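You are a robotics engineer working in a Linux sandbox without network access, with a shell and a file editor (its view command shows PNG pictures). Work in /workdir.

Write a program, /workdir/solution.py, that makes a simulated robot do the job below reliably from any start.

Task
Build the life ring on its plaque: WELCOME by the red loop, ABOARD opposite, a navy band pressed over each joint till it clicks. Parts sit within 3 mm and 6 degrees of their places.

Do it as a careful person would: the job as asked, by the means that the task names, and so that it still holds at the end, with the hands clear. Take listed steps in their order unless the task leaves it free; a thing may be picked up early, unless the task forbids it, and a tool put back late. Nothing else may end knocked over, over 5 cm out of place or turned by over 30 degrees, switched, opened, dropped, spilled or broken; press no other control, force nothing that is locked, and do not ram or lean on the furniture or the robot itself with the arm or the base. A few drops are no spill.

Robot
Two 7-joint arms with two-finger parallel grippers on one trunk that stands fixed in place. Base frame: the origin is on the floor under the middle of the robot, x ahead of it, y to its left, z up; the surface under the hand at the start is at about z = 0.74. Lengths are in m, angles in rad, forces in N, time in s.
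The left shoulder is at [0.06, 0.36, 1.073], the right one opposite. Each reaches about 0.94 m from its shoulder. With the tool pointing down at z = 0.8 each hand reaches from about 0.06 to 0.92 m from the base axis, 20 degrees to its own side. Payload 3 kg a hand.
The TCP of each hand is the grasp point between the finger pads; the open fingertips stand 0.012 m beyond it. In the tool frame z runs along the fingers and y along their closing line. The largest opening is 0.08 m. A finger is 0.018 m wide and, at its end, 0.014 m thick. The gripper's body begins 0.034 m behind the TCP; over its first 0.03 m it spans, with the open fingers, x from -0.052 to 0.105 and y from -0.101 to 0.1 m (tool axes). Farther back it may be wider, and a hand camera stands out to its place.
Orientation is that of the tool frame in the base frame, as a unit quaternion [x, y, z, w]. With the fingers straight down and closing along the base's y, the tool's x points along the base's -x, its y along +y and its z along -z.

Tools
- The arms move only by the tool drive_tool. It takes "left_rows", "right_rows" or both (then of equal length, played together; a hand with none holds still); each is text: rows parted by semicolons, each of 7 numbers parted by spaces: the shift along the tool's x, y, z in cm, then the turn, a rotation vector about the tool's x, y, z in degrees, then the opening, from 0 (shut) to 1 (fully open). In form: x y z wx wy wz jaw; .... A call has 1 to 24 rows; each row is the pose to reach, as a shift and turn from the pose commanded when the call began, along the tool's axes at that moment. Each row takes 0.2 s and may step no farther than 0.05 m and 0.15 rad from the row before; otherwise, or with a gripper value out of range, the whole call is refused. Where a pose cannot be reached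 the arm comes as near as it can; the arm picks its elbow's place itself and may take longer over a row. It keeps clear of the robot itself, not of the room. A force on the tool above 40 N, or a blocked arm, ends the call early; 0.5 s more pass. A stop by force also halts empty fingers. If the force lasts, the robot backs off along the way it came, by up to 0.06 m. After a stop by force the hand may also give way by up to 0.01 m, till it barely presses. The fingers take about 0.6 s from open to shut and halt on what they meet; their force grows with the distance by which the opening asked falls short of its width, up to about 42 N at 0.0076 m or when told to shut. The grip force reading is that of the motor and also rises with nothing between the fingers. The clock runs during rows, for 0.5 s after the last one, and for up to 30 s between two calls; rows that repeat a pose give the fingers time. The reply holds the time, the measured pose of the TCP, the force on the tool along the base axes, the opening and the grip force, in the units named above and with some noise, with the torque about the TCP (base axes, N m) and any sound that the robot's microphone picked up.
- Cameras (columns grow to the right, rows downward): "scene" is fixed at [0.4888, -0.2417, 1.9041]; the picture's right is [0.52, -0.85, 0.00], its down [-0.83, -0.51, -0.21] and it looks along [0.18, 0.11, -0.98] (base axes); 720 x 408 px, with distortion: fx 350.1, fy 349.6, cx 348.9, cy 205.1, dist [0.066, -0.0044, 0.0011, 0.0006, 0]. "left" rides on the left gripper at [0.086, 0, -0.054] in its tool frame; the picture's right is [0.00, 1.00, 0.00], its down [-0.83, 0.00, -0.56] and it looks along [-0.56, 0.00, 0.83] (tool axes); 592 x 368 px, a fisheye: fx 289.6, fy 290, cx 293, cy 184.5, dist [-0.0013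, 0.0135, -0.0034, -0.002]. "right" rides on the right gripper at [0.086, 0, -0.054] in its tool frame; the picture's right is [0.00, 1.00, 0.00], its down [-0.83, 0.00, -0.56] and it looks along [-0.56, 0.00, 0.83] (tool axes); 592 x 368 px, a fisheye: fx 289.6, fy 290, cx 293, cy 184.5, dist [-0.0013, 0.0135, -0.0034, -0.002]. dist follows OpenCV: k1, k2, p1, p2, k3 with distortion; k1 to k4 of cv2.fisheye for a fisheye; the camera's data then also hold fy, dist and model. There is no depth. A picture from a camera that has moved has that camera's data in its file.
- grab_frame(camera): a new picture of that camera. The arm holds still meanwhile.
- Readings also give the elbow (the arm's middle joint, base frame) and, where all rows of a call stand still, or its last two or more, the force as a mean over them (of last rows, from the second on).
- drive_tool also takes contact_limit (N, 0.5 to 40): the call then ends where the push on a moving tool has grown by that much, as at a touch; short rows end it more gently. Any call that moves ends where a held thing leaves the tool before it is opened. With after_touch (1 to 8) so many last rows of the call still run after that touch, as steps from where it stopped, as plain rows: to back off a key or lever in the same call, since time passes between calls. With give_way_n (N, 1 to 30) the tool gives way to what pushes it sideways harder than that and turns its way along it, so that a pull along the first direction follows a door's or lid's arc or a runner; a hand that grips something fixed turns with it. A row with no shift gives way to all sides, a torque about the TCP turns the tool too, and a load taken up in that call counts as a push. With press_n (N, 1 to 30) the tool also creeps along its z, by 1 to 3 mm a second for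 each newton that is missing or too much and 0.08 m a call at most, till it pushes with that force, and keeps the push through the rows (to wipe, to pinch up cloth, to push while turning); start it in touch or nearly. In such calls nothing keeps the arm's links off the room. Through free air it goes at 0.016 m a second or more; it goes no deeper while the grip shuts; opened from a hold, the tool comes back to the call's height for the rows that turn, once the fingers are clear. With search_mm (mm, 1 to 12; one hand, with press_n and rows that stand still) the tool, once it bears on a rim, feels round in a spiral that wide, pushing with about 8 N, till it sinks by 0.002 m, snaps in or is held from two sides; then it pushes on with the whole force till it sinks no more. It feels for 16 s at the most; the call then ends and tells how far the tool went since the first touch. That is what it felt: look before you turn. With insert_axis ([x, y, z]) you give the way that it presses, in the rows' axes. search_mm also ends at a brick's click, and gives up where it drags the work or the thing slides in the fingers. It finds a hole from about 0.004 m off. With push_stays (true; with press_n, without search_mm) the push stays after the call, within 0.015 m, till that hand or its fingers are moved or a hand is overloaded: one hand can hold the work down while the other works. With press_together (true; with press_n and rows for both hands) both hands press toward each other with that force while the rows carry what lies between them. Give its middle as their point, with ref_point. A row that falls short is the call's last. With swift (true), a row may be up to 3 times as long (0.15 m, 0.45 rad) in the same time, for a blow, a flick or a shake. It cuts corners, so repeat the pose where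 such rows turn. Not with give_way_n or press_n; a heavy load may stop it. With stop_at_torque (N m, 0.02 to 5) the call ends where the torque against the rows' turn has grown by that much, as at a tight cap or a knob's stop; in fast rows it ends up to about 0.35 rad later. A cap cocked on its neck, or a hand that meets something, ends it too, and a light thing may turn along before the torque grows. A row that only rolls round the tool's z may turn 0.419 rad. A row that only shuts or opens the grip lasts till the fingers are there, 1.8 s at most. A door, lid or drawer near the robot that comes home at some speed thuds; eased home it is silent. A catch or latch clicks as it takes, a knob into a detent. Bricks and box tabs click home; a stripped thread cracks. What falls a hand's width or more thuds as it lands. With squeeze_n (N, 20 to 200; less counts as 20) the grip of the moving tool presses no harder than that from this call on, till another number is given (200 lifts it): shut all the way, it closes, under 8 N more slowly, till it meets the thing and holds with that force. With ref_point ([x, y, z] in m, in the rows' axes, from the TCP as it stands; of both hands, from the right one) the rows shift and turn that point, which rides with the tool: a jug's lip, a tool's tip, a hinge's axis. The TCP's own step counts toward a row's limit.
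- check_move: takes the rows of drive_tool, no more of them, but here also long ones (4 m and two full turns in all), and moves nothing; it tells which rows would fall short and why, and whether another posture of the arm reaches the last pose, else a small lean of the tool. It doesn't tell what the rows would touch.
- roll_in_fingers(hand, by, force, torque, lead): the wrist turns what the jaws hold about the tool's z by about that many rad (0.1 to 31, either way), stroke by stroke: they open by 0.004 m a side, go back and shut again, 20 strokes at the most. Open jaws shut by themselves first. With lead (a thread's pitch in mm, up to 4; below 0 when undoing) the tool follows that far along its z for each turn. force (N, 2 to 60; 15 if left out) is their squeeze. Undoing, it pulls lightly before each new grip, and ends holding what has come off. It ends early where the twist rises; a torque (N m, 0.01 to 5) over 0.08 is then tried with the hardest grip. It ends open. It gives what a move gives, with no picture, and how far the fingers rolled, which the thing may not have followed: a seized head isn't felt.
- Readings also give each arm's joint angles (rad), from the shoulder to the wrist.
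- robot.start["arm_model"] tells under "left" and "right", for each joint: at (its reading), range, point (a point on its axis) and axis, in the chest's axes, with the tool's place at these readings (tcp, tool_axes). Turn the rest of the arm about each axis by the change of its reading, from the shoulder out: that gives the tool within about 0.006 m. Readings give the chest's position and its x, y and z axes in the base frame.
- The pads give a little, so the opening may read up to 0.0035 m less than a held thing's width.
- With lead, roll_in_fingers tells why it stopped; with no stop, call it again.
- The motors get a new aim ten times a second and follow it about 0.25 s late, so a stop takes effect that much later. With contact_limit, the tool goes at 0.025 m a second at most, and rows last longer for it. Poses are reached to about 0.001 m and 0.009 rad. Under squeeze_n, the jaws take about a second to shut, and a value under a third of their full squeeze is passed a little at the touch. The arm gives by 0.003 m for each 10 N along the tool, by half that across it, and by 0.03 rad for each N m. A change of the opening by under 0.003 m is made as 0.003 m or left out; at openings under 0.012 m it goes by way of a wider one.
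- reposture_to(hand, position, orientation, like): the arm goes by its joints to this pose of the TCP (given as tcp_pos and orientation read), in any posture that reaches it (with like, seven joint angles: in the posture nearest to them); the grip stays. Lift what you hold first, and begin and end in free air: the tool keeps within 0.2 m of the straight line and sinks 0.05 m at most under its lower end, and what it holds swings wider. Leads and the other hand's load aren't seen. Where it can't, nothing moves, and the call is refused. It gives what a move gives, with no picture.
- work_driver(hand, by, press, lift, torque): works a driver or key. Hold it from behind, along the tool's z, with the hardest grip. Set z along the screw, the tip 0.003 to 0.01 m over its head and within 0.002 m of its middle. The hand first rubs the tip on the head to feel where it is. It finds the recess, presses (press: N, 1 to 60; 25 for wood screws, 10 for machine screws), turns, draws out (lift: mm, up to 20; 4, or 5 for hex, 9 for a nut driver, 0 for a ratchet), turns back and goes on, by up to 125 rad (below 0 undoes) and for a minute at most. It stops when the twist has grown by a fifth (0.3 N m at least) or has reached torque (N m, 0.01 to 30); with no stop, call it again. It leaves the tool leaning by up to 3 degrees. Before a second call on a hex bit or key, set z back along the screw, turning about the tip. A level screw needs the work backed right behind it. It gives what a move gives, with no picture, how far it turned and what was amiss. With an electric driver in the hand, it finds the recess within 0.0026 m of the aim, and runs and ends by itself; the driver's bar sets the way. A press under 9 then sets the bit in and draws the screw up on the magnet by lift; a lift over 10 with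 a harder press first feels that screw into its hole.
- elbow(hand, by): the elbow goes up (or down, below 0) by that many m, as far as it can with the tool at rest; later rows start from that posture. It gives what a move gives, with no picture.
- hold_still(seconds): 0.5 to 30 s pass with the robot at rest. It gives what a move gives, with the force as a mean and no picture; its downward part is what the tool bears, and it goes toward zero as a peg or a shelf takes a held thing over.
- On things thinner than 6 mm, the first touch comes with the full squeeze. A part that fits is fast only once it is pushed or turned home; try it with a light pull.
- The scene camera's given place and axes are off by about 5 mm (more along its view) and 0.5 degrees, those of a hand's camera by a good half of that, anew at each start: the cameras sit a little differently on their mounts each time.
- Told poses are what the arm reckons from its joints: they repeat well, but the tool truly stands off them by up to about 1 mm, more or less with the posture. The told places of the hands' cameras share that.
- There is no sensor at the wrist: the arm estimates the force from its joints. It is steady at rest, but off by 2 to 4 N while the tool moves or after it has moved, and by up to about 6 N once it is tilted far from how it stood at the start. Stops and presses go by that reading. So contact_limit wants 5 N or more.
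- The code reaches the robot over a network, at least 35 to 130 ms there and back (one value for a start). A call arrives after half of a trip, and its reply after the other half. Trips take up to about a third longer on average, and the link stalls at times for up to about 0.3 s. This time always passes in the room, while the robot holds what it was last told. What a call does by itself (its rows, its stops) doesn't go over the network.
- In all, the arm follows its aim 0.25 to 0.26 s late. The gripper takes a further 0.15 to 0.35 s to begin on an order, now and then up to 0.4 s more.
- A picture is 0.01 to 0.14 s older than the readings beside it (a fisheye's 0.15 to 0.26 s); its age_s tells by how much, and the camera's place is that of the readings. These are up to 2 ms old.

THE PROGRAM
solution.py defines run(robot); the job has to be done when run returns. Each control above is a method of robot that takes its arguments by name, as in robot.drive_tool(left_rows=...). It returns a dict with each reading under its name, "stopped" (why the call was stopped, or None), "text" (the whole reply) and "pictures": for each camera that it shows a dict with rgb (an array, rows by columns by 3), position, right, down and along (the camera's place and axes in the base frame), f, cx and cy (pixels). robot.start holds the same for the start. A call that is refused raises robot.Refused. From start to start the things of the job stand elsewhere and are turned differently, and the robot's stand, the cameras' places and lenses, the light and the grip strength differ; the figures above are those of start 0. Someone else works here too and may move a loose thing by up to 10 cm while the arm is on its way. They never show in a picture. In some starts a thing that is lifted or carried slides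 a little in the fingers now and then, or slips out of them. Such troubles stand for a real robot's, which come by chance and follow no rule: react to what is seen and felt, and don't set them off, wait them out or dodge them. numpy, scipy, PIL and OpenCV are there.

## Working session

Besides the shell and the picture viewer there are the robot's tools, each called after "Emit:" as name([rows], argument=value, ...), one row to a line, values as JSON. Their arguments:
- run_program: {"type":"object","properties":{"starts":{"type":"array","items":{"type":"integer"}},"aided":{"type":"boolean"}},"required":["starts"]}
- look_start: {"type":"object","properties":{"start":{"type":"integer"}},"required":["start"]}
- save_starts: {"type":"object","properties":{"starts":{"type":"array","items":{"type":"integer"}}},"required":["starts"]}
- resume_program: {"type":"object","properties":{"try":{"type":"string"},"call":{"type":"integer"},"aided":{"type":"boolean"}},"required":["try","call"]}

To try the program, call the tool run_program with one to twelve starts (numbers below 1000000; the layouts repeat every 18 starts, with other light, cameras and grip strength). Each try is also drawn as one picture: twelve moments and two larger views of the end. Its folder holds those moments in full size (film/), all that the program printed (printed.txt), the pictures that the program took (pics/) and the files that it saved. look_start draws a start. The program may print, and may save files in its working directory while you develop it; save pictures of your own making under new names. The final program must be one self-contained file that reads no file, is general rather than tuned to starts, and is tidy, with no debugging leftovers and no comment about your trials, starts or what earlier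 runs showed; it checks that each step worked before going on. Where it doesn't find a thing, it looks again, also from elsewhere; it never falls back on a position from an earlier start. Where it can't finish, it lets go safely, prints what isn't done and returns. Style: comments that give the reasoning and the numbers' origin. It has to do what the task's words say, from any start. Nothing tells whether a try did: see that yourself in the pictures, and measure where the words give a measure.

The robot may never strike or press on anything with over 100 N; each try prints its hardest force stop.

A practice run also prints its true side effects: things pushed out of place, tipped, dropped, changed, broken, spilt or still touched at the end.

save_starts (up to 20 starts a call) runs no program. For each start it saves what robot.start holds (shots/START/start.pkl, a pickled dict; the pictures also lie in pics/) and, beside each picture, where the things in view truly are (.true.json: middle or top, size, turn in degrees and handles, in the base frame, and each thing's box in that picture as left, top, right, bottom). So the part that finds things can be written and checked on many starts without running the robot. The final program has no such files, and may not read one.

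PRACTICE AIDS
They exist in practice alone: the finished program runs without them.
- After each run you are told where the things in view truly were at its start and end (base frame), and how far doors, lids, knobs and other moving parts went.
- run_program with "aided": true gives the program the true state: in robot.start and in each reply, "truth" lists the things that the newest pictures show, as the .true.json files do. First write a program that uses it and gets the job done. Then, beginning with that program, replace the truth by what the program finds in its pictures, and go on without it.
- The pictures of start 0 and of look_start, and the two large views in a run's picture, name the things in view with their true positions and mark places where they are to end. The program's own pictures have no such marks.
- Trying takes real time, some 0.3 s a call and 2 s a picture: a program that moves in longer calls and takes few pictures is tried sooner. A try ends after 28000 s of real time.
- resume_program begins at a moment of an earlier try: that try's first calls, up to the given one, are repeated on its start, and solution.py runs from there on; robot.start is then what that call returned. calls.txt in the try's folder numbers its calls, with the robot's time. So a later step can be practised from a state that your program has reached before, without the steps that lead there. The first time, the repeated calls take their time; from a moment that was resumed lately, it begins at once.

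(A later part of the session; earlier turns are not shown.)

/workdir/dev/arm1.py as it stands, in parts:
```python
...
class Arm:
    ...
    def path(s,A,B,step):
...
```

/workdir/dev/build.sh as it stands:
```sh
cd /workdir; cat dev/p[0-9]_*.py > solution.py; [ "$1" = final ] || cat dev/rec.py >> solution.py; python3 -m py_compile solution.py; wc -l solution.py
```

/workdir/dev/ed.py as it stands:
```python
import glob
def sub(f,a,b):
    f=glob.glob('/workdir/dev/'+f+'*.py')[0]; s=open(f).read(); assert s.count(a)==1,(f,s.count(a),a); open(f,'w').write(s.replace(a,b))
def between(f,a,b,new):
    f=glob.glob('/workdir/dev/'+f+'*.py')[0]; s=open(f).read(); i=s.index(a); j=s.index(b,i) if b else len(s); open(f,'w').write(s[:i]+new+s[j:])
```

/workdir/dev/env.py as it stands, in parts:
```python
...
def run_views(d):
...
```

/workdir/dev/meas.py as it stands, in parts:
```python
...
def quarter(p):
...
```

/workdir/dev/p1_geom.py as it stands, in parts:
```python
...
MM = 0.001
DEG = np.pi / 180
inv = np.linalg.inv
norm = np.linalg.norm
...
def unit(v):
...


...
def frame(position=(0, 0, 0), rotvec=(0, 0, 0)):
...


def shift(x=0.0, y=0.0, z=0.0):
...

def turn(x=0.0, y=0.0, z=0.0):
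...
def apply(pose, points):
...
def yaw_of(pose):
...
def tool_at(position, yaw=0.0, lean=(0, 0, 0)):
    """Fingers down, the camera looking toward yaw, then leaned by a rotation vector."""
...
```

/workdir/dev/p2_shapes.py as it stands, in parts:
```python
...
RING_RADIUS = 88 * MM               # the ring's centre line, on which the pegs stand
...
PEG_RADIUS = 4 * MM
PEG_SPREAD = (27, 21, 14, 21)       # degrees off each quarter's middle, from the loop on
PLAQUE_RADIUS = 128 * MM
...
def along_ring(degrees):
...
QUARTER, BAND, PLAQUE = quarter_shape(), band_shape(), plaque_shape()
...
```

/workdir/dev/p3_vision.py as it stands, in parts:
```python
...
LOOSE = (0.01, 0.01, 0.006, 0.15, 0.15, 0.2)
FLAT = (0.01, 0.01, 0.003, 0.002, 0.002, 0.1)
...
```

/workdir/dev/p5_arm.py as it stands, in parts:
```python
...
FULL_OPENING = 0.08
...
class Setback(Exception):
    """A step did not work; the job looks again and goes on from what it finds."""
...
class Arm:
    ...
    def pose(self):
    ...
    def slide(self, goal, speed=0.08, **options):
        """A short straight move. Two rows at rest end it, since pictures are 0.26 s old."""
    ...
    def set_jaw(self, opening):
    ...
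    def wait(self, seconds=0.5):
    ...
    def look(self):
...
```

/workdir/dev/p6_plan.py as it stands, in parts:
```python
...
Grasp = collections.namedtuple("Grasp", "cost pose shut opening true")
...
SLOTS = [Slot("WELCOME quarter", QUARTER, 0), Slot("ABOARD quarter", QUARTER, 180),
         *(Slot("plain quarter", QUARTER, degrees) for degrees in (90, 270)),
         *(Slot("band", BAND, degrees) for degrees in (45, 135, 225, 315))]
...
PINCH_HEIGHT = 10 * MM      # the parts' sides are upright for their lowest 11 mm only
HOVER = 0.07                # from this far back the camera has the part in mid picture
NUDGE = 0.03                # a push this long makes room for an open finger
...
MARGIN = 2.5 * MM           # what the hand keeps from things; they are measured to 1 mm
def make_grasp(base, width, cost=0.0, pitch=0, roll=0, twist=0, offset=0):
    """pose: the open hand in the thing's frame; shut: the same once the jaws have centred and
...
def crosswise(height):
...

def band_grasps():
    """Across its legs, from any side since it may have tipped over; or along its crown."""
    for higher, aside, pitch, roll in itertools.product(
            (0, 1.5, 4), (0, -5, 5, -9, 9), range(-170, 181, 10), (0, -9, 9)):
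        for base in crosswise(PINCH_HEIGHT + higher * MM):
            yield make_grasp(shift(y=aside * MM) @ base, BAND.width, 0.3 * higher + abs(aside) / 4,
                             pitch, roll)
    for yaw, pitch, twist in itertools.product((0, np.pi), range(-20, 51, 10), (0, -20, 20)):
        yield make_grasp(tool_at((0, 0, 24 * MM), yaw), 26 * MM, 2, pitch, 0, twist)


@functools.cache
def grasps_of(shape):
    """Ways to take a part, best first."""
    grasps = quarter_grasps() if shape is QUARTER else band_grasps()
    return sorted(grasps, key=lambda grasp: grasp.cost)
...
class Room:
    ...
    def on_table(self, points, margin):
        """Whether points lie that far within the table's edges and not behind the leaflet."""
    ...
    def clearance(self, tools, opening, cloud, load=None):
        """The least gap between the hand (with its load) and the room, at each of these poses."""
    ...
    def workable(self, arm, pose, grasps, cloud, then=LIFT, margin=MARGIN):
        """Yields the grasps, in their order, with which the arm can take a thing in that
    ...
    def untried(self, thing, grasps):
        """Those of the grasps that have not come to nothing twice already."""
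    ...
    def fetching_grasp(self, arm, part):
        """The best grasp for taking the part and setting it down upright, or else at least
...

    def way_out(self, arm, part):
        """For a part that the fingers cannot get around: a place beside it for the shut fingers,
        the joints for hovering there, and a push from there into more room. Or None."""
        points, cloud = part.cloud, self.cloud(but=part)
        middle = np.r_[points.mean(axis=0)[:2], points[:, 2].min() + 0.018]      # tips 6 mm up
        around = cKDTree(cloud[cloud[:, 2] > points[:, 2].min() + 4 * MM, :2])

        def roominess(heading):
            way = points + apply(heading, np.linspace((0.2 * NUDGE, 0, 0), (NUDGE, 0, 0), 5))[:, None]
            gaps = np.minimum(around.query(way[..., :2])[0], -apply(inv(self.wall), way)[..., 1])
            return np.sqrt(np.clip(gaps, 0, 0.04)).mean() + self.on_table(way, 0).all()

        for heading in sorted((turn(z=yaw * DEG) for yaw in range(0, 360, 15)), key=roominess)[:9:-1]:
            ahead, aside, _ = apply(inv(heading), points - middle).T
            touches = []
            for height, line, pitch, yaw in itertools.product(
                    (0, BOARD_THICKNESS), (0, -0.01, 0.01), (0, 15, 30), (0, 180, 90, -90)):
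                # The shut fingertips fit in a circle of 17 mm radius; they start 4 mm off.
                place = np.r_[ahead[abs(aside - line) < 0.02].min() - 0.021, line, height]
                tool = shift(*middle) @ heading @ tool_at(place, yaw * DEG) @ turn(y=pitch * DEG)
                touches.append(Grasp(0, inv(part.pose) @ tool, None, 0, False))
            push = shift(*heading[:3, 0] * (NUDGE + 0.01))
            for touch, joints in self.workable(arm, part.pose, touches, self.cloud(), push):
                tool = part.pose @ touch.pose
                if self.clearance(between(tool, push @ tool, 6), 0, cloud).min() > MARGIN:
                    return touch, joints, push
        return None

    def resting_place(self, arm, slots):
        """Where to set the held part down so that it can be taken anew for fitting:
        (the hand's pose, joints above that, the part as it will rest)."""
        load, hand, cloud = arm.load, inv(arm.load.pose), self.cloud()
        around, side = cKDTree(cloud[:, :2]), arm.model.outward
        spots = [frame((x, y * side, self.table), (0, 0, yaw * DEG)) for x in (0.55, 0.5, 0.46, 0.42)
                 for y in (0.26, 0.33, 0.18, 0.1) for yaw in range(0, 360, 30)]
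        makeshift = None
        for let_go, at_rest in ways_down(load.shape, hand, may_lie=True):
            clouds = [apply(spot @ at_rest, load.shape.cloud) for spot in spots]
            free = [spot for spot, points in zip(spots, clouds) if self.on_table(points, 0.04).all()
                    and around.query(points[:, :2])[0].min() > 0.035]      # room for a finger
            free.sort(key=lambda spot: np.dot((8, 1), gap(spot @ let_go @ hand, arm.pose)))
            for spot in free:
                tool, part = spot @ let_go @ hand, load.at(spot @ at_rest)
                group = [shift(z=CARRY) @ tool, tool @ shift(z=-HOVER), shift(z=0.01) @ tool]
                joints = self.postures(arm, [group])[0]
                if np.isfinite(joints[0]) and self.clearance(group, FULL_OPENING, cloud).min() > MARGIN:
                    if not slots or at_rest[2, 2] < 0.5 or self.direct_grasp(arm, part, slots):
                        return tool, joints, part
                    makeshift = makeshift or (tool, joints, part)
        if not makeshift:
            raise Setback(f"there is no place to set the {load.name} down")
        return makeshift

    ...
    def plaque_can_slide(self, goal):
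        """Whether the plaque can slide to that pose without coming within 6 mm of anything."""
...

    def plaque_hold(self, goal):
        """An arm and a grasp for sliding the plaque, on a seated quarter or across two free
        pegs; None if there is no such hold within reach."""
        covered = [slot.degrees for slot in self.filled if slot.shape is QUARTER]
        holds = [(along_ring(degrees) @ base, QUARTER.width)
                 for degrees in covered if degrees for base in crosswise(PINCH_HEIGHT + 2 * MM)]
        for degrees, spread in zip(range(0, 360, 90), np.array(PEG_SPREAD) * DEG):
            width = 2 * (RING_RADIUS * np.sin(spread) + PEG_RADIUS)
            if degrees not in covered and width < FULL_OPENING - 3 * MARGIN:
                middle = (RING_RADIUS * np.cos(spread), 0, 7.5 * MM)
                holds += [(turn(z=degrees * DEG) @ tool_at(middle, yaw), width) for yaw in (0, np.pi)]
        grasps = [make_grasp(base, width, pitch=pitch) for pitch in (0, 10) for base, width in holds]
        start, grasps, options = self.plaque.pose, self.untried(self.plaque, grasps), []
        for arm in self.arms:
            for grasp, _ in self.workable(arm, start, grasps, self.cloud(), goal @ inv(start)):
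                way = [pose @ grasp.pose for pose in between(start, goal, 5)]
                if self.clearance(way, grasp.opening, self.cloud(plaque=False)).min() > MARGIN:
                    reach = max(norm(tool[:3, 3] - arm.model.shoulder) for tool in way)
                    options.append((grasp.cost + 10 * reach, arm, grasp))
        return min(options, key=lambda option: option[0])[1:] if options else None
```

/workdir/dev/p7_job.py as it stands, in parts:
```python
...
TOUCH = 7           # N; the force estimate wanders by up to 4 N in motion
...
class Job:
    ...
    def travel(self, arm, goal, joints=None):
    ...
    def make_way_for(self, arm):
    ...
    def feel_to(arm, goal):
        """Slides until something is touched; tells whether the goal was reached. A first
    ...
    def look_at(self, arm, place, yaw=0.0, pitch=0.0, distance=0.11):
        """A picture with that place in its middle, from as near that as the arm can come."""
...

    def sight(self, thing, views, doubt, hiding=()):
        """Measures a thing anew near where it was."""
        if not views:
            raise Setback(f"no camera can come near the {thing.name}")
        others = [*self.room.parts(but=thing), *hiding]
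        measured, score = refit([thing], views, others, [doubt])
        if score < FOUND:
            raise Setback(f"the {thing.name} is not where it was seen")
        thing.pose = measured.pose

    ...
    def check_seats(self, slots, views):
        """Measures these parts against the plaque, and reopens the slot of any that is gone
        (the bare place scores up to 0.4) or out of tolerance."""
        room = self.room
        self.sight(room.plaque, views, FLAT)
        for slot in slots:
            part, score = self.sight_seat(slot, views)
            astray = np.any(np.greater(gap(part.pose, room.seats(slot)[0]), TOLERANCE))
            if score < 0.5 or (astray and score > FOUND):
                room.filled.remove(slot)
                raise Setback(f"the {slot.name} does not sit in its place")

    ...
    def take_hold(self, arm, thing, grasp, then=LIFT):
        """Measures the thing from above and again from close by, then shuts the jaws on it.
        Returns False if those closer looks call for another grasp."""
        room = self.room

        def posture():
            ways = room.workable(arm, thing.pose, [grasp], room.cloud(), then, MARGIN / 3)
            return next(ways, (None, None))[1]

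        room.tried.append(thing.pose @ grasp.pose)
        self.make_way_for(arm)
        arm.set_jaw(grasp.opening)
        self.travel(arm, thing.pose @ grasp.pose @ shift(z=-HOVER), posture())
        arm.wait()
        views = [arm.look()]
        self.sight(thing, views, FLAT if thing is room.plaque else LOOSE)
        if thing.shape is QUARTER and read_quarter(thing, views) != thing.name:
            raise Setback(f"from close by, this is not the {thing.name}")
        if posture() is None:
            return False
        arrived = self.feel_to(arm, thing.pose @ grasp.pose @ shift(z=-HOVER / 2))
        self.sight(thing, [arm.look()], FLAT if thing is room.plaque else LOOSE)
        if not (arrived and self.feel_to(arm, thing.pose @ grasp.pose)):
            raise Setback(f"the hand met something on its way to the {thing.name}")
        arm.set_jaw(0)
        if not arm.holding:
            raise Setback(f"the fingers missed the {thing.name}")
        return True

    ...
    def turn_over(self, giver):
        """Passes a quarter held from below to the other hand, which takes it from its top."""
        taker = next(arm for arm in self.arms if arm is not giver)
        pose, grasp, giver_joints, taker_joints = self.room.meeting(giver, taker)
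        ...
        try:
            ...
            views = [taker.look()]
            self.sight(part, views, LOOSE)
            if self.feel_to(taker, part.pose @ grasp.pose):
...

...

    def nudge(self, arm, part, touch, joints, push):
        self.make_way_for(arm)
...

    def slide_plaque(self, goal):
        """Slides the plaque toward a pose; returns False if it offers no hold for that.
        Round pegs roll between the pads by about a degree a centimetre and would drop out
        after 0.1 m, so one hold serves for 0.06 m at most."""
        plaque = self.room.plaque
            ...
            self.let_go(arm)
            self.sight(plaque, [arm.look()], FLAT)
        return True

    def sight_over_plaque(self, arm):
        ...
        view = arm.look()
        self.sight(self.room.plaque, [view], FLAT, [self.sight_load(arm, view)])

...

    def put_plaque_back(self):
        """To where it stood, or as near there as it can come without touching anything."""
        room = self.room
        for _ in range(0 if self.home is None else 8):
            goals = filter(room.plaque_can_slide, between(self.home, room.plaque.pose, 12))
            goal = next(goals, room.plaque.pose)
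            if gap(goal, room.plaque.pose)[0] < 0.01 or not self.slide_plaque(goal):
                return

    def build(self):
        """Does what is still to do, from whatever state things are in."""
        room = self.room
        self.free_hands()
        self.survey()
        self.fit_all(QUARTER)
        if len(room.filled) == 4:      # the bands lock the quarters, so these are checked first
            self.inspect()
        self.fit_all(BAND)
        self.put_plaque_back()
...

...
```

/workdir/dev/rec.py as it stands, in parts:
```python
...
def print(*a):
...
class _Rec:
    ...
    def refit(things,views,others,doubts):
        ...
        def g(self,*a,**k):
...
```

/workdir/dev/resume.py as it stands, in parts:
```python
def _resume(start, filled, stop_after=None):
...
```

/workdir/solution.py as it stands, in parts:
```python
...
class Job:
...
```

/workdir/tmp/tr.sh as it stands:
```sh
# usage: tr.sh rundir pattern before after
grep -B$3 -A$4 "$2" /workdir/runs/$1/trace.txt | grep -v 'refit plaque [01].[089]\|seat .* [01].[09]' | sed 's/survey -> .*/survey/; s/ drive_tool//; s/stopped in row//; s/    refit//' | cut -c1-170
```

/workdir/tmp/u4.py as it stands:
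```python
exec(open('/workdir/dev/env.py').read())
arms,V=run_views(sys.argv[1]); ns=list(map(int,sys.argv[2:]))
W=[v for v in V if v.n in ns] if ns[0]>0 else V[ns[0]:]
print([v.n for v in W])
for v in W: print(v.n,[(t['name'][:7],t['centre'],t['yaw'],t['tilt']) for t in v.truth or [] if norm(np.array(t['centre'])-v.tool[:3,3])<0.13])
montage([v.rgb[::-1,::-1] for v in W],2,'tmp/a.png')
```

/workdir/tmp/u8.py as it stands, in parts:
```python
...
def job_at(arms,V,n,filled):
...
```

```bash
cd /workdir
python3 tmp/calls.py 023_start39 372 380; python3 tmp/u4.py 023_start39 376 408; grep "slide_plaque\|calibrate" runs/023_start39/trace.txt
```

```text
372 pic left
373 drive r [0.4198, -0.3301, 1.03] 0.0 17.5 [1.95, -1.07, -1.3] []  
374 repos r [0.7214, -0.1275, 0.8352] 0.0 17.5 [2.1, -1.2, -0.6] []  
376 pic right
377 drive r [0.7164, -0.1103, 0.7695] 0.0 17.3 [1.19, -0.27, -0.09] ['contact_limit']  
378 drive r [0.7546, -0.1001, 0.7686] 0.0 17.2 [0.11, -1.0, -0.48] ['contact_limit']  
379 drive r [0.7603, -0.1182, 0.8362] 0.0 17.2 [1.57, -1.21, -0.77] []  
380 drive r [0.7604, -0.1182, 0.8362] 0.08 0.1 [1.58, -1.09, -1.06] []  
[376, 408]
376 []
408 []
[37 50s] calibrate -> left n4 mount [1.0, 0.5, -5.9, 3.6, 3.9, -0.4] plaque [684.7, -30.2, 753.9] [0.1, -0.0, 177.4]
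[50 70s] calibrate -> right n4 mount [0.4, 1.3, -7.0, 5.2, 6.1, -2.5] plaque [684.5, -30.4, 754.5] [0.1, -0.0, 177.2]
[50 70s] slide_plaque [604.5, -30.4, 754.5] [0.1, -0.0, 177.2]
[80 122s] slide_plaque [621.3, -12.7, 754.1] [0.0, -0.0, 167.6]
[116 184s] slide_plaque [610.9, -8.3, 752.5] [-0.0, 0.0, 146.0]
[152 244s] slide_plaque [622.2, -3.3, 753.5] [0.0, 0.0, 124.0]
```

View /workdir/tmp/a.png

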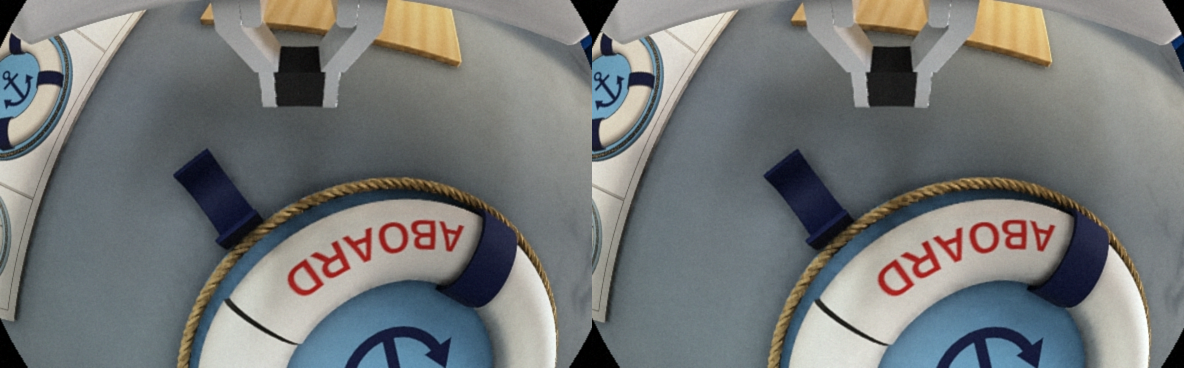

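```bash
cd /workdir; grep -A6 "slide_plaque" runs/023_start39/trace.txt | cut -c1-140; python3 tmp/calls.py 023_start39 84 91;  python3 tmp/calls.py 023_start39 120 127; for d in runs/019_* runs/023_*; do echo -n "$d "; awk '/slide_plaque/{c=0;f=1} f&&/refit plaque/{c++; if(c==3){printf "%s ",$NF; f=0}}' $d/trace.txt; echo; done
```

```text
[50 70s] slide_plaque [604.5, -30.4, 754.5] [0.1, -0.0, 177.2]
[50 70s] take_hold right plaque cost 0.0 
    refit plaque 0.89 d=[-0.7, -0.3, 0.4, -0.0, -0.0, -0.1] 
    refit plaque 0.09 d=[1.2, -0.1, 1.6, -0.0, 0.0, 1.2] 
Looking again: the plaque is not where it was seen.
[80 122s] survey -> pl[663.0, -501.0, 749.3] [-0.3, 0.7, 167.3]; WE[876.6, 425.1, 747.9] [2.4, -0.0, -13.7]; pl[832.0, -497.5, 749.0] [-1.3,
[80 122s] slide_plaque [621.3, -12.7, 754.1] [0.0, -0.0, 167.6]
[80 122s] take_hold right plaque cost 0.0 
    refit plaque 0.91 d=[0.3, -1.2, 0.3, -0.0, 0.0, 0.2] 
    refit plaque 0.91 d=[0.2, -0.3, 0.3, -0.0, 0.0, -0.1] 
  [88 151s drive_tool] stopped in row 9 (right hand): the held thing left the tool 
Looking again: something slipped from the right hand.
[116 184s] survey -> pl[663.1, -500.9, 749.9] [-0.4, 0.6, 167.5]; AB[680.4, 392.8, 748.2] [1.0, -0.0, 60.3]; pl[832.1, -497.2, 749.9] [-0.6,
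[116 184s] slide_plaque [610.9, -8.3, 752.5] [-0.0, 0.0, 146.0]
[116 184s] take_hold right plaque cost 0.0 
    refit plaque 0.92 d=[0.4, 0.8, 2.1, -0.0, 0.0, 0.0] 
    refit plaque 0.91 d=[0.1, 0.1, 0.3, -0.0, 0.0, -0.1] 
  [124 209s drive_tool] stopped in row 8 (right hand): the held thing left the tool 
Looking again: something slipped from the right hand.
[152 244s] survey -> pl[662.7, -500.8, 749.8] [0.9, 0.8, 167.4]; pl[832.4, -497.5, 748.8] [-0.7, -0.2, 68.3]; AB[680.6, 392.6, 748.9] [2.4, 
[152 244s] slide_plaque [622.2, -3.3, 753.5] [0.0, 0.0, 124.0]
[152 244s] take_hold right plaque cost 0.0 
    refit plaque 0.91 d=[-0.4, -0.3, 1.5, -0.0, -0.0, -0.1] 
    refit plaque 0.96 d=[0.0, 0.1, 0.2, -0.0, -0.0, 0.0] 
    refit plaque 0.88 d=[-7.4, -2.3, -0.8, 0.0, -0.0, -5.5] 
[163 276s] take_hold left WELCOME quarter cost 2.4
    refit WELCOME 1.00 d=[-0.9, -0.1, 1.6, 0.6, 2.8, -0.2] [875.8, 425.1, 749.7] [-0.9, 0.6, -13.6]
84 drive r [0.7636, -0.0916, 0.8056] 0.08 0.1 [0.04, -0.52, 1.24] ['contact_limit']  
85 pic right
86 drive r [0.7636, -0.0902, 0.771] 0.08 0.2 [0.62, -1.02, 0.29] ['contact_limit']  
87 drive r [0.7634, -0.0905, 0.7711] 0.0708 35.3 [2.32, -0.38, 0.21] []  
88 drive r [0.7109, -0.092, 0.7722] 0.0075 35.4 [4.21, -2.98, 1.03] [] stopped in row 9 (right hand): the held thing left the tool; the comma 
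90 drive r [0.7109, -0.092, 0.7722] 0.0215 0.1 [1.17, -1.54, -0.14] []  
91 drive r [0.7101, -0.092, 0.842] 0.0215 0.1 [0.96, -1.62, 1.07] []  
120 drive r [0.6845, -0.0766, 0.8064] 0.08 0.1 [0.19, -1.05, 0.08] ['contact_limit']  
121 pic right
122 drive r [0.6836, -0.0766, 0.771] 0.08 0.2 [0.4, -1.32, 0.87] ['contact_limit']  
123 drive r [0.6837, -0.0768, 0.7711] 0.0708 35.1 [0.41, -1.8, 0.68] []  
124 drive r [0.6295, -0.0791, 0.7724] 0.0075 35.4 [3.2, -2.9, 0.6] [] stopped in row 8 (right hand): the held thing left the tool; the comma 
126 drive r [0.6289, -0.0782, 0.7725] 0.0215 0.1 [1.36, -1.82, -0.41] []  
127 drive r [0.6282, -0.0784, 0.8426] 0.0215 0.1 [0.5, -0.57, -0.38] []  
runs/019_start26 
runs/019_start27 2.6] 2.6] 2.6] -2.9] -2.7] -6.2] -5.5] -4.8] 
runs/019_start28 -0.1] 2.8] 4.5] 
runs/019_start29 1.5] -2.8] 
runs/019_start30 -0.1] 0.4] -0.1] 0.6] 
runs/019_start31 1.1] 1.0] 1.0] -1.9] -2.1] -2.8] 
runs/019_start32 -2.1] 1.6] 
runs/019_start33 3.7] 1.8] 0.3] 0.1] -0.3] -2.0] 
runs/019_start34 1.0] 
runs/019_start35 1.6] 0.9] -0.2] 
runs/019_start36 -8.3] -3.0] -4.9] 2.6] 2.0] 4.0] 
runs/019_start37 -0.1] 0.5] -0.1] -0.7] -0.2] -0.2] -0.7] 
runs/023_start38 0.4] -0.6] 0.4] 
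runs/023_start39 -5.5] 
runs/023_start40 -2.6] -1.5] -1.0] 0.1] 0.7] 1.5] 
runs/023_start41 2.7] -1.6] 
runs/023_start42 1.9] -1.3] 
runs/023_start43 0.4] -0.0] 
runs/023_start44 
runs/023_start45 3.3] 5.7] 2.4] 2.4] -2.7] -4.7] -4.1] -6.7] -5.3] -4.4] 
runs/023_start46 -6.0] -4.2] 2.5] 3.9] 4.0] 
runs/023_start47 3.6] -1.0] 
runs/023_start48 1.7] -0.4] -0.4] -0.7] 
runs/023_start49 3.7] 9.1] -1.0] -2.6] 
```

```bash
cd /workdir; cat > tmp/e.py <<'E'
import sys; sys.path.insert(0,'/workdir/dev')
from ed import *
between('p6','def band_grasps','@functools.cache','''def band_grasps():
    """Across its legs, or from edge to edge of its crown or of one leg; and that from any
    side, since it may have tipped over."""
    for higher, aside, pitch, roll in itertools.product(
            (0, 1.5, 4), (0, -5, 5, -9, 9), range(-170, 181, 10), (0, -9, 9)):
        for base in shift(y=aside * MM) @ crosswise(PINCH_HEIGHT + higher * MM):
            yield make_grasp(base, BAND.width, 0.3 * higher + abs(aside) / 4, pitch, roll)
    spots = [(shift(z=24 * MM), 2)] + [(shift(x * MM, 0, PINCH_HEIGHT) @ turn(x=tip), cost)
                                       for x in (-24, 24) for tip, cost in ((0, 6), (np.pi, 20))]
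    for (spot, cost), yaw, pitch, twist in itertools.product(
            spots, (0, np.pi), range(-20, 51, 10), (0, -20, 20)):
        yield make_grasp(spot @ tool_at((0, 0, 0), yaw), 26 * MM, cost, pitch, 0, twist)


''')
between('p6','    def way_out','    def resting_place','''    def push_for(self, arm, thing, touches, push, cloud):
        """The first of these touches from which the arm can push the thing so, clear of that
        cloud: (the touch, joints for hovering there, the push), or None."""
        for touch, joints in self.workable(arm, thing.pose, self.untried(thing, touches),
                                           self.cloud(), push):
            tool = thing.pose @ touch.pose
            if self.clearance(between(tool, push @ tool, 8), touch.opening, cloud).min() > MARGIN:
                return touch, joints, push
        return None

    def way_out(self, arm, part):
        """A push with shut fingers into more room, for a part that they cannot get around."""
        points, cloud = part.cloud, self.cloud(but=part)
        foot = np.r_[points.mean(axis=0)[:2], points[:, 2].min()]
        around = cKDTree(cloud[cloud[:, 2] > foot[2] + 4 * MM, :2])

        def roominess(heading):
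            way = points + np.linspace(0.2, 1, 5)[:, None, None] * NUDGE * heading[:3, 0]
            gaps = np.minimum(around.query(way[..., :2])[0], -apply(inv(self.wall), way)[..., 1])
            return np.sqrt(np.clip(gaps, 0, 0.04)).mean() + self.on_table(way, 0).all()

        headings = [frame(foot, (0, 0, yaw * DEG)) for yaw in range(0, 360, 15)]
        for heading in sorted(headings, key=roominess, reverse=True)[:16]:
            ahead, aside, above = apply(inv(heading), points).T
            touches = []
            for tips, line in itertools.product((6, 15), (0, -10, 10, -20, 20)):
                off_line = abs(aside - line * MM)
                met = ahead[(off_line < 9 * MM) & (above > (tips + 2) * MM)]
                # The shut fingertips fit in a circle of 17 mm radius; they start 4 mm off.
                start = ahead[off_line < 0.02].min(initial=0) - 0.021
                if len(met) and met.min() - start < 0.03:
                    touches += [inv(part.pose) @ heading
                                @ tool_at((start, line * MM, (tips + 12) * MM), yaw * DEG)
                                @ turn(y=pitch * DEG)
                                for pitch in (0, 15, 30) for yaw in (0, 180, 90, -90)]
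            touches = [Grasp(0, pose, None, 0, False) for pose in touches]
            push = shift(*heading[:3, 0] * (NUDGE + 0.012))
            if touches and (way := self.push_for(arm, part, touches, push, cloud)):
                return way
        return None

''')
between('p6','    def plaque_hold',None,'''    def plaque_hold(self, goal):
        """An arm and a grasp for sliding the plaque: on the loop's block, across two free pegs
        or on a seated quarter. None if there is no such hold within reach."""
        covered = [slot.degrees for slot in self.filled if slot.shape is QUARTER]
        holds = [(tool_at((0.139, 0, -4 * MM), yaw), 34 * MM) for yaw in (0, np.pi)]
        holds += [(along_ring(degrees) @ base, QUARTER.width)
                  for degrees in covered if degrees for base in crosswise(PINCH_HEIGHT + 2 * MM)]
        for degrees, spread in zip(range(0, 360, 90), np.array(PEG_SPREAD) * DEG):
            width = 2 * (RING_RADIUS * np.sin(spread) + PEG_RADIUS)
            if degrees not in covered and width < FULL_OPENING - 3 * MARGIN:
                middle = (RING_RADIUS * np.cos(spread), 0, 7.5 * MM)
                holds += [(turn(z=degrees * DEG) @ tool_at(middle, yaw), width) for yaw in (0, np.pi)]
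        grasps = [make_grasp(base, width, pitch=pitch) for pitch in (0, 10) for base, width in holds]
        start, grasps, options = self.plaque.pose, self.untried(self.plaque, grasps), []
        heading = unit((inv(start) @ goal)[:3, 3])
        for arm in self.arms:
            for grasp, _ in self.workable(arm, start, grasps, self.cloud(), goal @ inv(start)):
                way = [pose @ grasp.pose for pose in between(start, goal, 5)]
                if self.clearance(way, grasp.opening, self.cloud(plaque=False)).min() > MARGIN:
                    reach = max(norm(tool[:3, 3] - arm.model.shoulder) for tool in way)
                    lever = abs(np.cross(heading, grasp.pose[:3, 3])[2])      # twists it in the jaws
                    options.append((grasp.cost + 10 * reach + 20 * lever, arm, grasp))
        return min(options, key=lambda option: option[0])[1:] if options else None

    def rim_push(self, arm, step):
        """A push that shifts the plaque by that step and leaves the ring untouched: its round
        rim centres itself between the open fingertips, which stay 5 mm over the table."""
        behind = np.sqrt(PLAQUE_RADIUS ** 2 - (FULL_OPENING / 2) ** 2) + 9 * MM + RUN_UP
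        heading = np.arctan2(step[1], step[0]) - yaw_of(self.plaque.pose)
        touches = [Grasp(0, turn(z=heading + aside * DEG) @ tool_at((-behind, 0, 3 * MM), yaw),
                         None, FULL_OPENING, False)
                   for aside in (0, -7, 7, -14, 14) for yaw in (0, np.pi)]
        return self.push_for(arm, self.plaque, touches, shift(*step + RUN_UP * unit(step)),
                             self.cloud(plaque=False))


''')
sub('p6','''APART = ''','''RUN_UP = 6 * MM             # the fingers come down this far from a rim that they are to push
APART = ''')
between('p7','    def nudge','    def slide_plaque','''    def nudge(self, arm, thing, touch, joints, push):
        """Comes down beside a thing and pushes it along; returns how far the hand went."""
        self.room.tried.append(thing.pose @ touch.pose)
        self.make_way_for(arm)
        arm.set_jaw(touch.opening)
        self.travel(arm, thing.pose @ touch.pose @ shift(z=-HOVER), joints)
        arm.wait()
        self.sight(thing, [arm.look()])
        if not self.feel_to(arm, thing.pose @ touch.pose):
            raise Setback(f"the hand met something on its way to the {thing.name}")
        start = arm.pose
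        arm.slide(push @ start, contact_limit=2 * TOUCH)      # the plaque slides at about 4 N
        step = (arm.pose - start)[:3, 3]
        arm.slide(shift(*-RUN_UP * unit(step)) @ arm.pose @ shift(z=-HOVER))
        return step

''')
between('p7','    def put_plaque_back','    def build','''    def put_plaque_back(self):
        """To where it stood, or as near there as it can come without touching anything."""
        room = self.room
        for _ in range(0 if self.home is None else 3):
            plaque = room.plaque
            steps = np.linspace((self.home[:3, 3] - plaque.place) * (1, 1, 0), 0, 12)
            step = next((step for step in steps if room.plaque_can_slide(shift(*step) @ plaque.pose)), 0)
            if norm(step) < 0.015:
                return
            arms = sorted(self.arms, key=lambda arm: norm(arm.pose[:3, 3] - plaque.place))
            for arm in arms:
                if way := room.rim_push(arm, step):
                    step = self.nudge(arm, plaque, *way)
                    plaque.pose = shift(*step - RUN_UP * unit(step)) @ plaque.pose
                    self.sight(plaque, self.look_at(arm, plaque.place))
                    break

''')
s=open('/workdir/dev/p7_job.py').read()
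s=s.replace(", FLAT if thing is room.plaque else LOOSE)",")").replace("self.sight(room.plaque, views, FLAT)","self.sight(room.plaque, views)").replace("self.sight(part, views, LOOSE)","self.sight(part, views)").replace("self.sight(plaque, [arm.look()], FLAT)","self.sight(plaque, [arm.look()])").replace("[view], FLAT, [self.sight_load","[view], [self.sight_load")
open('/workdir/dev/p7_job.py','w').write(s)
sub('p7','def sight(self, thing, views, doubt, hiding=()):','def sight(self, thing, views, hiding=()):')
sub('p7','refit([thing], views, others, [doubt])','refit([thing], views, others, [FLAT if thing.shape is PLAQUE else LOOSE])')
sub('p7','''        Round pegs roll between the pads by about a degree a centimetre and would drop out
        after 0.1 m, so one hold serves for 0.06 m at most."""''','''        Round pegs roll between the pads by up to a degree a centimetre and would drop out
        after 0.1 m, so one hold serves for 0.06 m at most."""''')
E
python3 tmp/e.py; grep -n "sight(" dev/p7_job.py; cat > tmp/v3.py <<'E'
import sys; sys.argv=sys.argv[:1]
exec(open('/workdir/tmp/u8.py').read())
for d,n,f in (('023_start39',372,[0,1,2,3,5,7]),('015_start8',600,[0,1,2,3,5,6,7]),('019_start34',321,[0,1,2,3,5,6])):
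  arms,V=run_views(d); job=job_at(arms,V,n,[SLOTS[i] for i in f]); room=job.room
  for t in room.loose:
    if norm(t.place-room.plaque.place)<0.2:
      for a in job.arms:
        t0=time.time(); w=room.way_out(a,t); t1=time.time(); g=room.fetching_grasp(a,t); print(t.name,PP(t.pose),a.side,w and (PP(t.pose@w[0].pose),np.round(w[2][:3,3],3)),'%.1f'%(t1-t0), g and g.cost)
  for a in job.arms: w=room.rim_push(a,np.array([0.08,0.01,0])); print('rim',w and PP(room.plaque.pose@w[0].pose))
E
python3 tmp/v3.py
```

```text
160:    def sight(self, thing, views, hiding=()):
196:        self.sight(room.plaque, views)
229:        self.sight(thing, views)
235:        self.sight(thing, [arm.look()])
267:            self.sight(part, views)
295:        self.sight(thing, [arm.look()])
319:            self.sight(plaque, [arm.look()])
325:        self.sight(self.room.plaque, [view], [self.sight_load(arm, view)])
459:                    self.sight(plaque, self.look_at(arm, plaque.place))
band [760.2, -90.5, 771.4] [8.8, -0.4, -35.0] left None 1.7 21.333333333333332
band [760.2, -90.5, 771.4] [8.8, -0.4, -35.0] right ('[747.9, -127.3, 757.9] [-0.0, 0.0, 45.0]', array([0.03, 0.03, 0.  ])) 1.0 20.0
rim [494.8, -26.1, 756.4] [0.0, 0.0, 7.1]
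rim [494.8, -26.1, 756.4] [0.0, 0.0, 7.1]
band [725.7, 135.1, 751.7] [0.2, 89.2, 0.7] left ('[749.8, 86.7, 765.8] [30.0, 0.0, -165.0]', array([-0.011,  0.041,  0.   ])) 1.4 7.583333333333333
band [725.7, 135.1, 751.7] [0.2, 89.2, 0.7] right ('[749.8, 86.7, 765.8] [30.0, 0.0, -165.0]', array([-0.011,  0.041,  0.   ])) 1.3 8.116666666666667
rim [443.5, 37.1, 756.1] [-0.0, 0.0, 7.1]
rim [443.5, 37.1, 756.1] [-0.0, 0.0, 7.1]
band [577.5, -7.8, 786.0] [-8.8, 0.5, -161.5] left ('[602.9, -36.0, 772.5] [-0.0, 0.0, -75.0]', array([-0.011,  0.041,  0.   ])) 0.9 14.25
band [577.5, -7.8, 786.0] [-8.8, 0.5, -161.5] right ('[602.9, -36.0, 772.5] [-0.0, -0.0, 105.0]', array([-0.011,  0.041,  0.   ])) 0.9 13.583333333333334
rim None
rim None
```

```bash
cd /workdir; sh dev/build.sh; cat dev/resume.py >> solution.py; cat >> solution.py <<'E'
_resume('023_start39',[0,1,2,3,5,7])
_pb=Job.put_plaque_back
def _p(self):
    self.home=frame((0.70,-0.03,0.754)); _pb(self)
Job.put_plaque_back=_p
E
```

```text
1928 solution.py
```

Emit:
resume_program(try="023_start39", call=372, aided=true)

```text
start 39: the program ran to its end; ended at 878 s after 189 calls; force stops 1, the hardest at 40 N; side effects: none; picture: runs/024_start39/film.png
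truly, at the start (base frame, m): round plaque middle [0.667, -0.03, 0.753], turned 87.0 degrees; welcome ring quarter middle [0.867, 0.427, 0.763], turned -104.0 degrees; aboard ring quarter middle [0.676, 0.384, 0.763], turned -30.0 degrees; plain ring quarter middle [0.83, -0.505, 0.763], turned -21.0 degrees; plain ring quarter middle [0.673, -0.502, 0.763], turned 78.0 degrees; navy band middle [0.843, 0.164, 0.765], turned -167.0 degrees; navy band middle [0.66, 0.194, 0.761], turned -92.0 degrees; navy band middle [0.809, -0.363, 0.765], turned 0.0 degrees; navy band middle [0.687, -0.246, 0.761], turned -14.0 degrees; life ring parts board middle [0.777, 0.289, 0.744], turned -90.0 degrees; life ring parts board middle [0.741, -0.407, 0.744], turned -86.0 degrees
truly, at the end (base frame, m): round plaque middle [0.636, 0.005, 0.753], turned 28.0 degrees; welcome ring quarter middle [0.607, 0.057, 0.768], turned 28.0 degrees; aboard ring quarter middle [0.681, -0.08, 0.768], turned -153.0 degrees; plain ring quarter middle [0.713, 0.026, 0.768], turned -61.0 degrees; plain ring quarter middle [0.576, -0.048, 0.768], turned 118.0 degrees; navy band middle [0.728, -0.036, 0.77], turned 118.0 degrees; navy band middle [0.669, 0.072, 0.77], turned -150.0 degrees; navy band middle [0.561, 0.014, 0.77], turned -61.0 degrees; navy band middle [0.619, -0.094, 0.77], turned 28.0 degrees; life ring parts board middle [0.741, -0.407, 0.744], turned -86.0 degrees
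The life ring is built, and all its parts were seen in their places.
```

```bash
cd /workdir; sh tmp/tr.sh 024_start39 'take_hold' 0 100 | grep -v TOUCH | head -70; sh dev/build.sh
```

```text
[56 669s] take_hold right band cost 20.0
 band 0.91 d=[-0.3, -0.0, -1.2, -0.2, -2.3, -0.1] [760.5, -90.2, 773.2] [6.2, 0.4, -34.7]
 band 0.96 d=[0.1, 0.0, 1.3, 0.1, 2.4, 0.1] [760.2, -90.0, 771.9] [8.6, 0.2, -34.8]
 band(held) 0.87 d=[-2.9, -0.5, -1.4, -0.1, 20.0, -0.3] 
[66 684s] set_down right 
[70 694s] take_hold left band cost 1.1
 band 1.00 d=[-0.1, 0.8, -0.8, 2.0, 0.5, 0.8] [842.8, 164.5, 748.2] [-0.8, 1.0, 58.2]
 band 1.00 d=[0.4, -0.0, 0.2, -0.2, -0.1, 0.2] [843.0, 164.9, 748.4] [-0.7, 0.8, 58.4]
 band(held) 1.00 d=[0.6, 0.6, 0.6, -0.5, -0.0, 0.2] 
[81 711s] fit_part left band  225
 band(held) 1.00 d=[-0.0, 0.1, 0.0, 0.3, -0.0, -0.2] 
 band(held) 1.00 d=[-0.0, -0.1, -0.0, -0.0, -0.0, 0.1] 
  [90 723s]  {'heard': 'snap'}
[94 728s] take_hold right band cost 10.0
 band 1.00 d=[-13.2, 0.3, 0.4, 0.9, 8.3, -0.2] [561.6, -186.3, 772.0] [8.3, -0.8, -29.7]
 band 1.00 d=[-0.3, 0.0, -0.0, -0.1, 0.2, -0.5] [561.9, -186.4, 772.0] [8.6, -0.6, -29.3]
 band(held) 0.76 d=[-2.7, -0.4, -1.6, 15.4, -2.9, -10.7] 
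[105 747s] set_down right 
[109 757s] take_hold right band cost 4.0
 band 0.97 d=[4.2, -0.2, -6.2, -0.7, 1.9, -0.0] [549.5, -172.5, 753.8] [0.1, -89.3, -26.9]
 band 1.00 d=[0.2, 0.3, -0.1, 0.6, 0.3, -0.1] [549.3, -172.4, 753.5] [0.1, -89.9, 41.4]
 band(held) 1.00 d=[-0.3, -0.6, 0.7, 0.4, -0.0, 0.0] 
[121 773s] set_down right 
[127 785s] take_hold right band cost 0.0
 band 0.98 d=[0.8, -3.5, -0.1, 0.2, -0.0, 0.2] [552.7, -177.6, 740.7] [0.0, 0.2, 120.2]
 band 0.97 d=[-0.2, 0.5, 0.4, 0.0, 0.3, -0.3] [552.4, -178.0, 741.2] [-0.2, 0.2, 120.0]
 band(held) 0.97 d=[0.1, -1.1, -0.1, -0.2, -0.0, -0.1] 
[137 798s] fit_part right band  45
 band(held) 0.95 d=[0.0, 0.0, -0.0, 0.2, -0.0, -0.0] 
 band(held) 0.72 d=[0.2, 1.3, -3.6, 1.6, -0.0, -1.4] 
  [146 812s]  {'heard': 'snap'}
[150 816s] nudge right plaque cost 0.0  
  [156 828s]  2 (right hand): the force on the tool passed its limit at 40 N (the readings are from after the stop) 
[160 833s] nudge right plaque cost 0.0  
[169 846s] nudge right plaque cost 0.0  
The life ring is built, and all its parts were seen in their places.
1928 solution.py
```

```bash
cd /workdir; python3 tmp/calls.py 024_start39 150 180; python3 tmp/u4.py 024_start39 154 160 169 178
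```

```text
150 pic right
151 drive r [0.5448, 0.0142, 0.8471] 0.08 0.1 [1.79, 0.32, 0.26] []  
152 repos r [0.5003, 0.0317, 0.8278] 0.08 0.1 [0.1, -0.6, -0.7] []  
154 pic right
155 drive r [0.4989, 0.0317, 0.7579] 0.08 0.0 [1.02, -0.23, -0.54] ['contact_limit']  
156 drive r [0.5095, 0.0287, 0.7591] 0.08 0.0 [0.8, -0.1, -0.1] ['contact_limit'] stopped in row 2 (right hand): the force on the tool passed its limit  
157 drive r [0.5047, 0.0305, 0.8275] 0.08 0.1 [0.96, 0.02, 0.75] []  
158 repos r [0.635, -0.0098, 0.8658] 0.08 0.1 [0.8, 0.3, 0.3] []  
160 pic right
161 repos r [0.5039, 0.0325, 0.8275] 0.08 0.0 [0.6, -0.3, -0.2] []  
163 pic right
164 drive r [0.5042, 0.0318, 0.758] 0.08 0.1 [1.53, -0.35, 0.18] ['contact_limit']  
165 drive r [0.5109, 0.03, 0.7582] 0.08 0.0 [1.5, 0.1, -0.9] ['contact_limit'] stopped in row 2 (right hand): the force on the tool changed by as muc 
166 drive r [0.5051, 0.0305, 0.828] 0.08 0.1 [1.29, -1.14, -1.09] []  
167 repos r [0.6355, -0.0095, 0.8644] 0.08 0.0 [1.0, -0.9, -0.1] []  
169 pic right
170 repos r [0.5075, 0.0319, 0.8278] 0.08 0.0 [0.5, -0.5, 0.7] []  
172 pic right
173 drive r [0.5077, 0.0312, 0.7585] 0.08 0.1 [0.22, -0.73, -0.47] ['contact_limit']  
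174 drive r [0.5161, 0.0282, 0.7584] 0.08 0.0 [1.0, -0.8, 0.3] ['contact_limit'] stopped in row 2 (right hand): the force on the tool changed by as muc 
175 drive r [0.5106, 0.0304, 0.8286] 0.08 0.2 [0.64, -0.4, -0.31] []  
176 repos r [0.6411, -0.0111, 0.8653] 0.08 0.1 [0.6, -0.9, 0.9] []  
178 pic right
179 repos r [0.644, -0.0107, 0.9049] 0.08 0.1 [0.8, -0.5, -0.7] []  
[154, 160, 169, 178]
154 [('welcome', [0.593, 0.06, 0.768], 28.0, 0), ('plain r', [0.561, -0.045, 0.768], 118.0, 0), ('navy ba', [0.546, 0.017, 0.77], -60.0, 0)]
160 [('round p', [0.625, 0.007, 0.753], 29.0, 0), ('welcome', [0.596, 0.06, 0.768], 28.0, 0), ('aboard ', [0.671, -0.078, 0.768], -153.0, 0), ('plain r', [0.703, 0.028, 0.768], -61.0, 0), ('plain r', [0.565, -0.046, 0.768], 119.0, 0), ('navy ba', [0.718, -0.034, 0.77], 119.0, 0), ('navy ba', [0.659, 0.074, 0.77], -151.0, 0), ('navy ba', [0.609, -0.092, 0.77], 28.0, 0)]
169 [('round p', [0.63, 0.006, 0.753], 28.0, 0), ('welcome', [0.6, 0.059, 0.768], 28.0, 0), ('aboard ', [0.675, -0.079, 0.768], -153.0, 0), ('plain r', [0.707, 0.027, 0.768], -61.0, 0), ('plain r', [0.569, -0.047, 0.768], 118.0, 0), ('navy ba', [0.663, 0.073, 0.77], -150.0, 0), ('navy ba', [0.555, 0.015, 0.77], -60.0, 0), ('navy ba', [0.613, -0.093, 0.77], 28.0, 0)]
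178 [('round p', [0.636, 0.005, 0.753], 28.0, 0), ('welcome', [0.607, 0.057, 0.768], 28.0, 0), ('aboard ', [0.681, -0.08, 0.768], -153.0, 0), ('plain r', [0.713, 0.026, 0.768], -61.0, 0), ('plain r', [0.576, -0.048, 0.768], 118.0, 0), ('navy ba', [0.669, 0.072, 0.77], -150.0, 0), ('navy ba', [0.561, 0.014, 0.77], -61.0, 0), ('navy ba', [0.619, -0.094, 0.77], 28.0, 0)]
```

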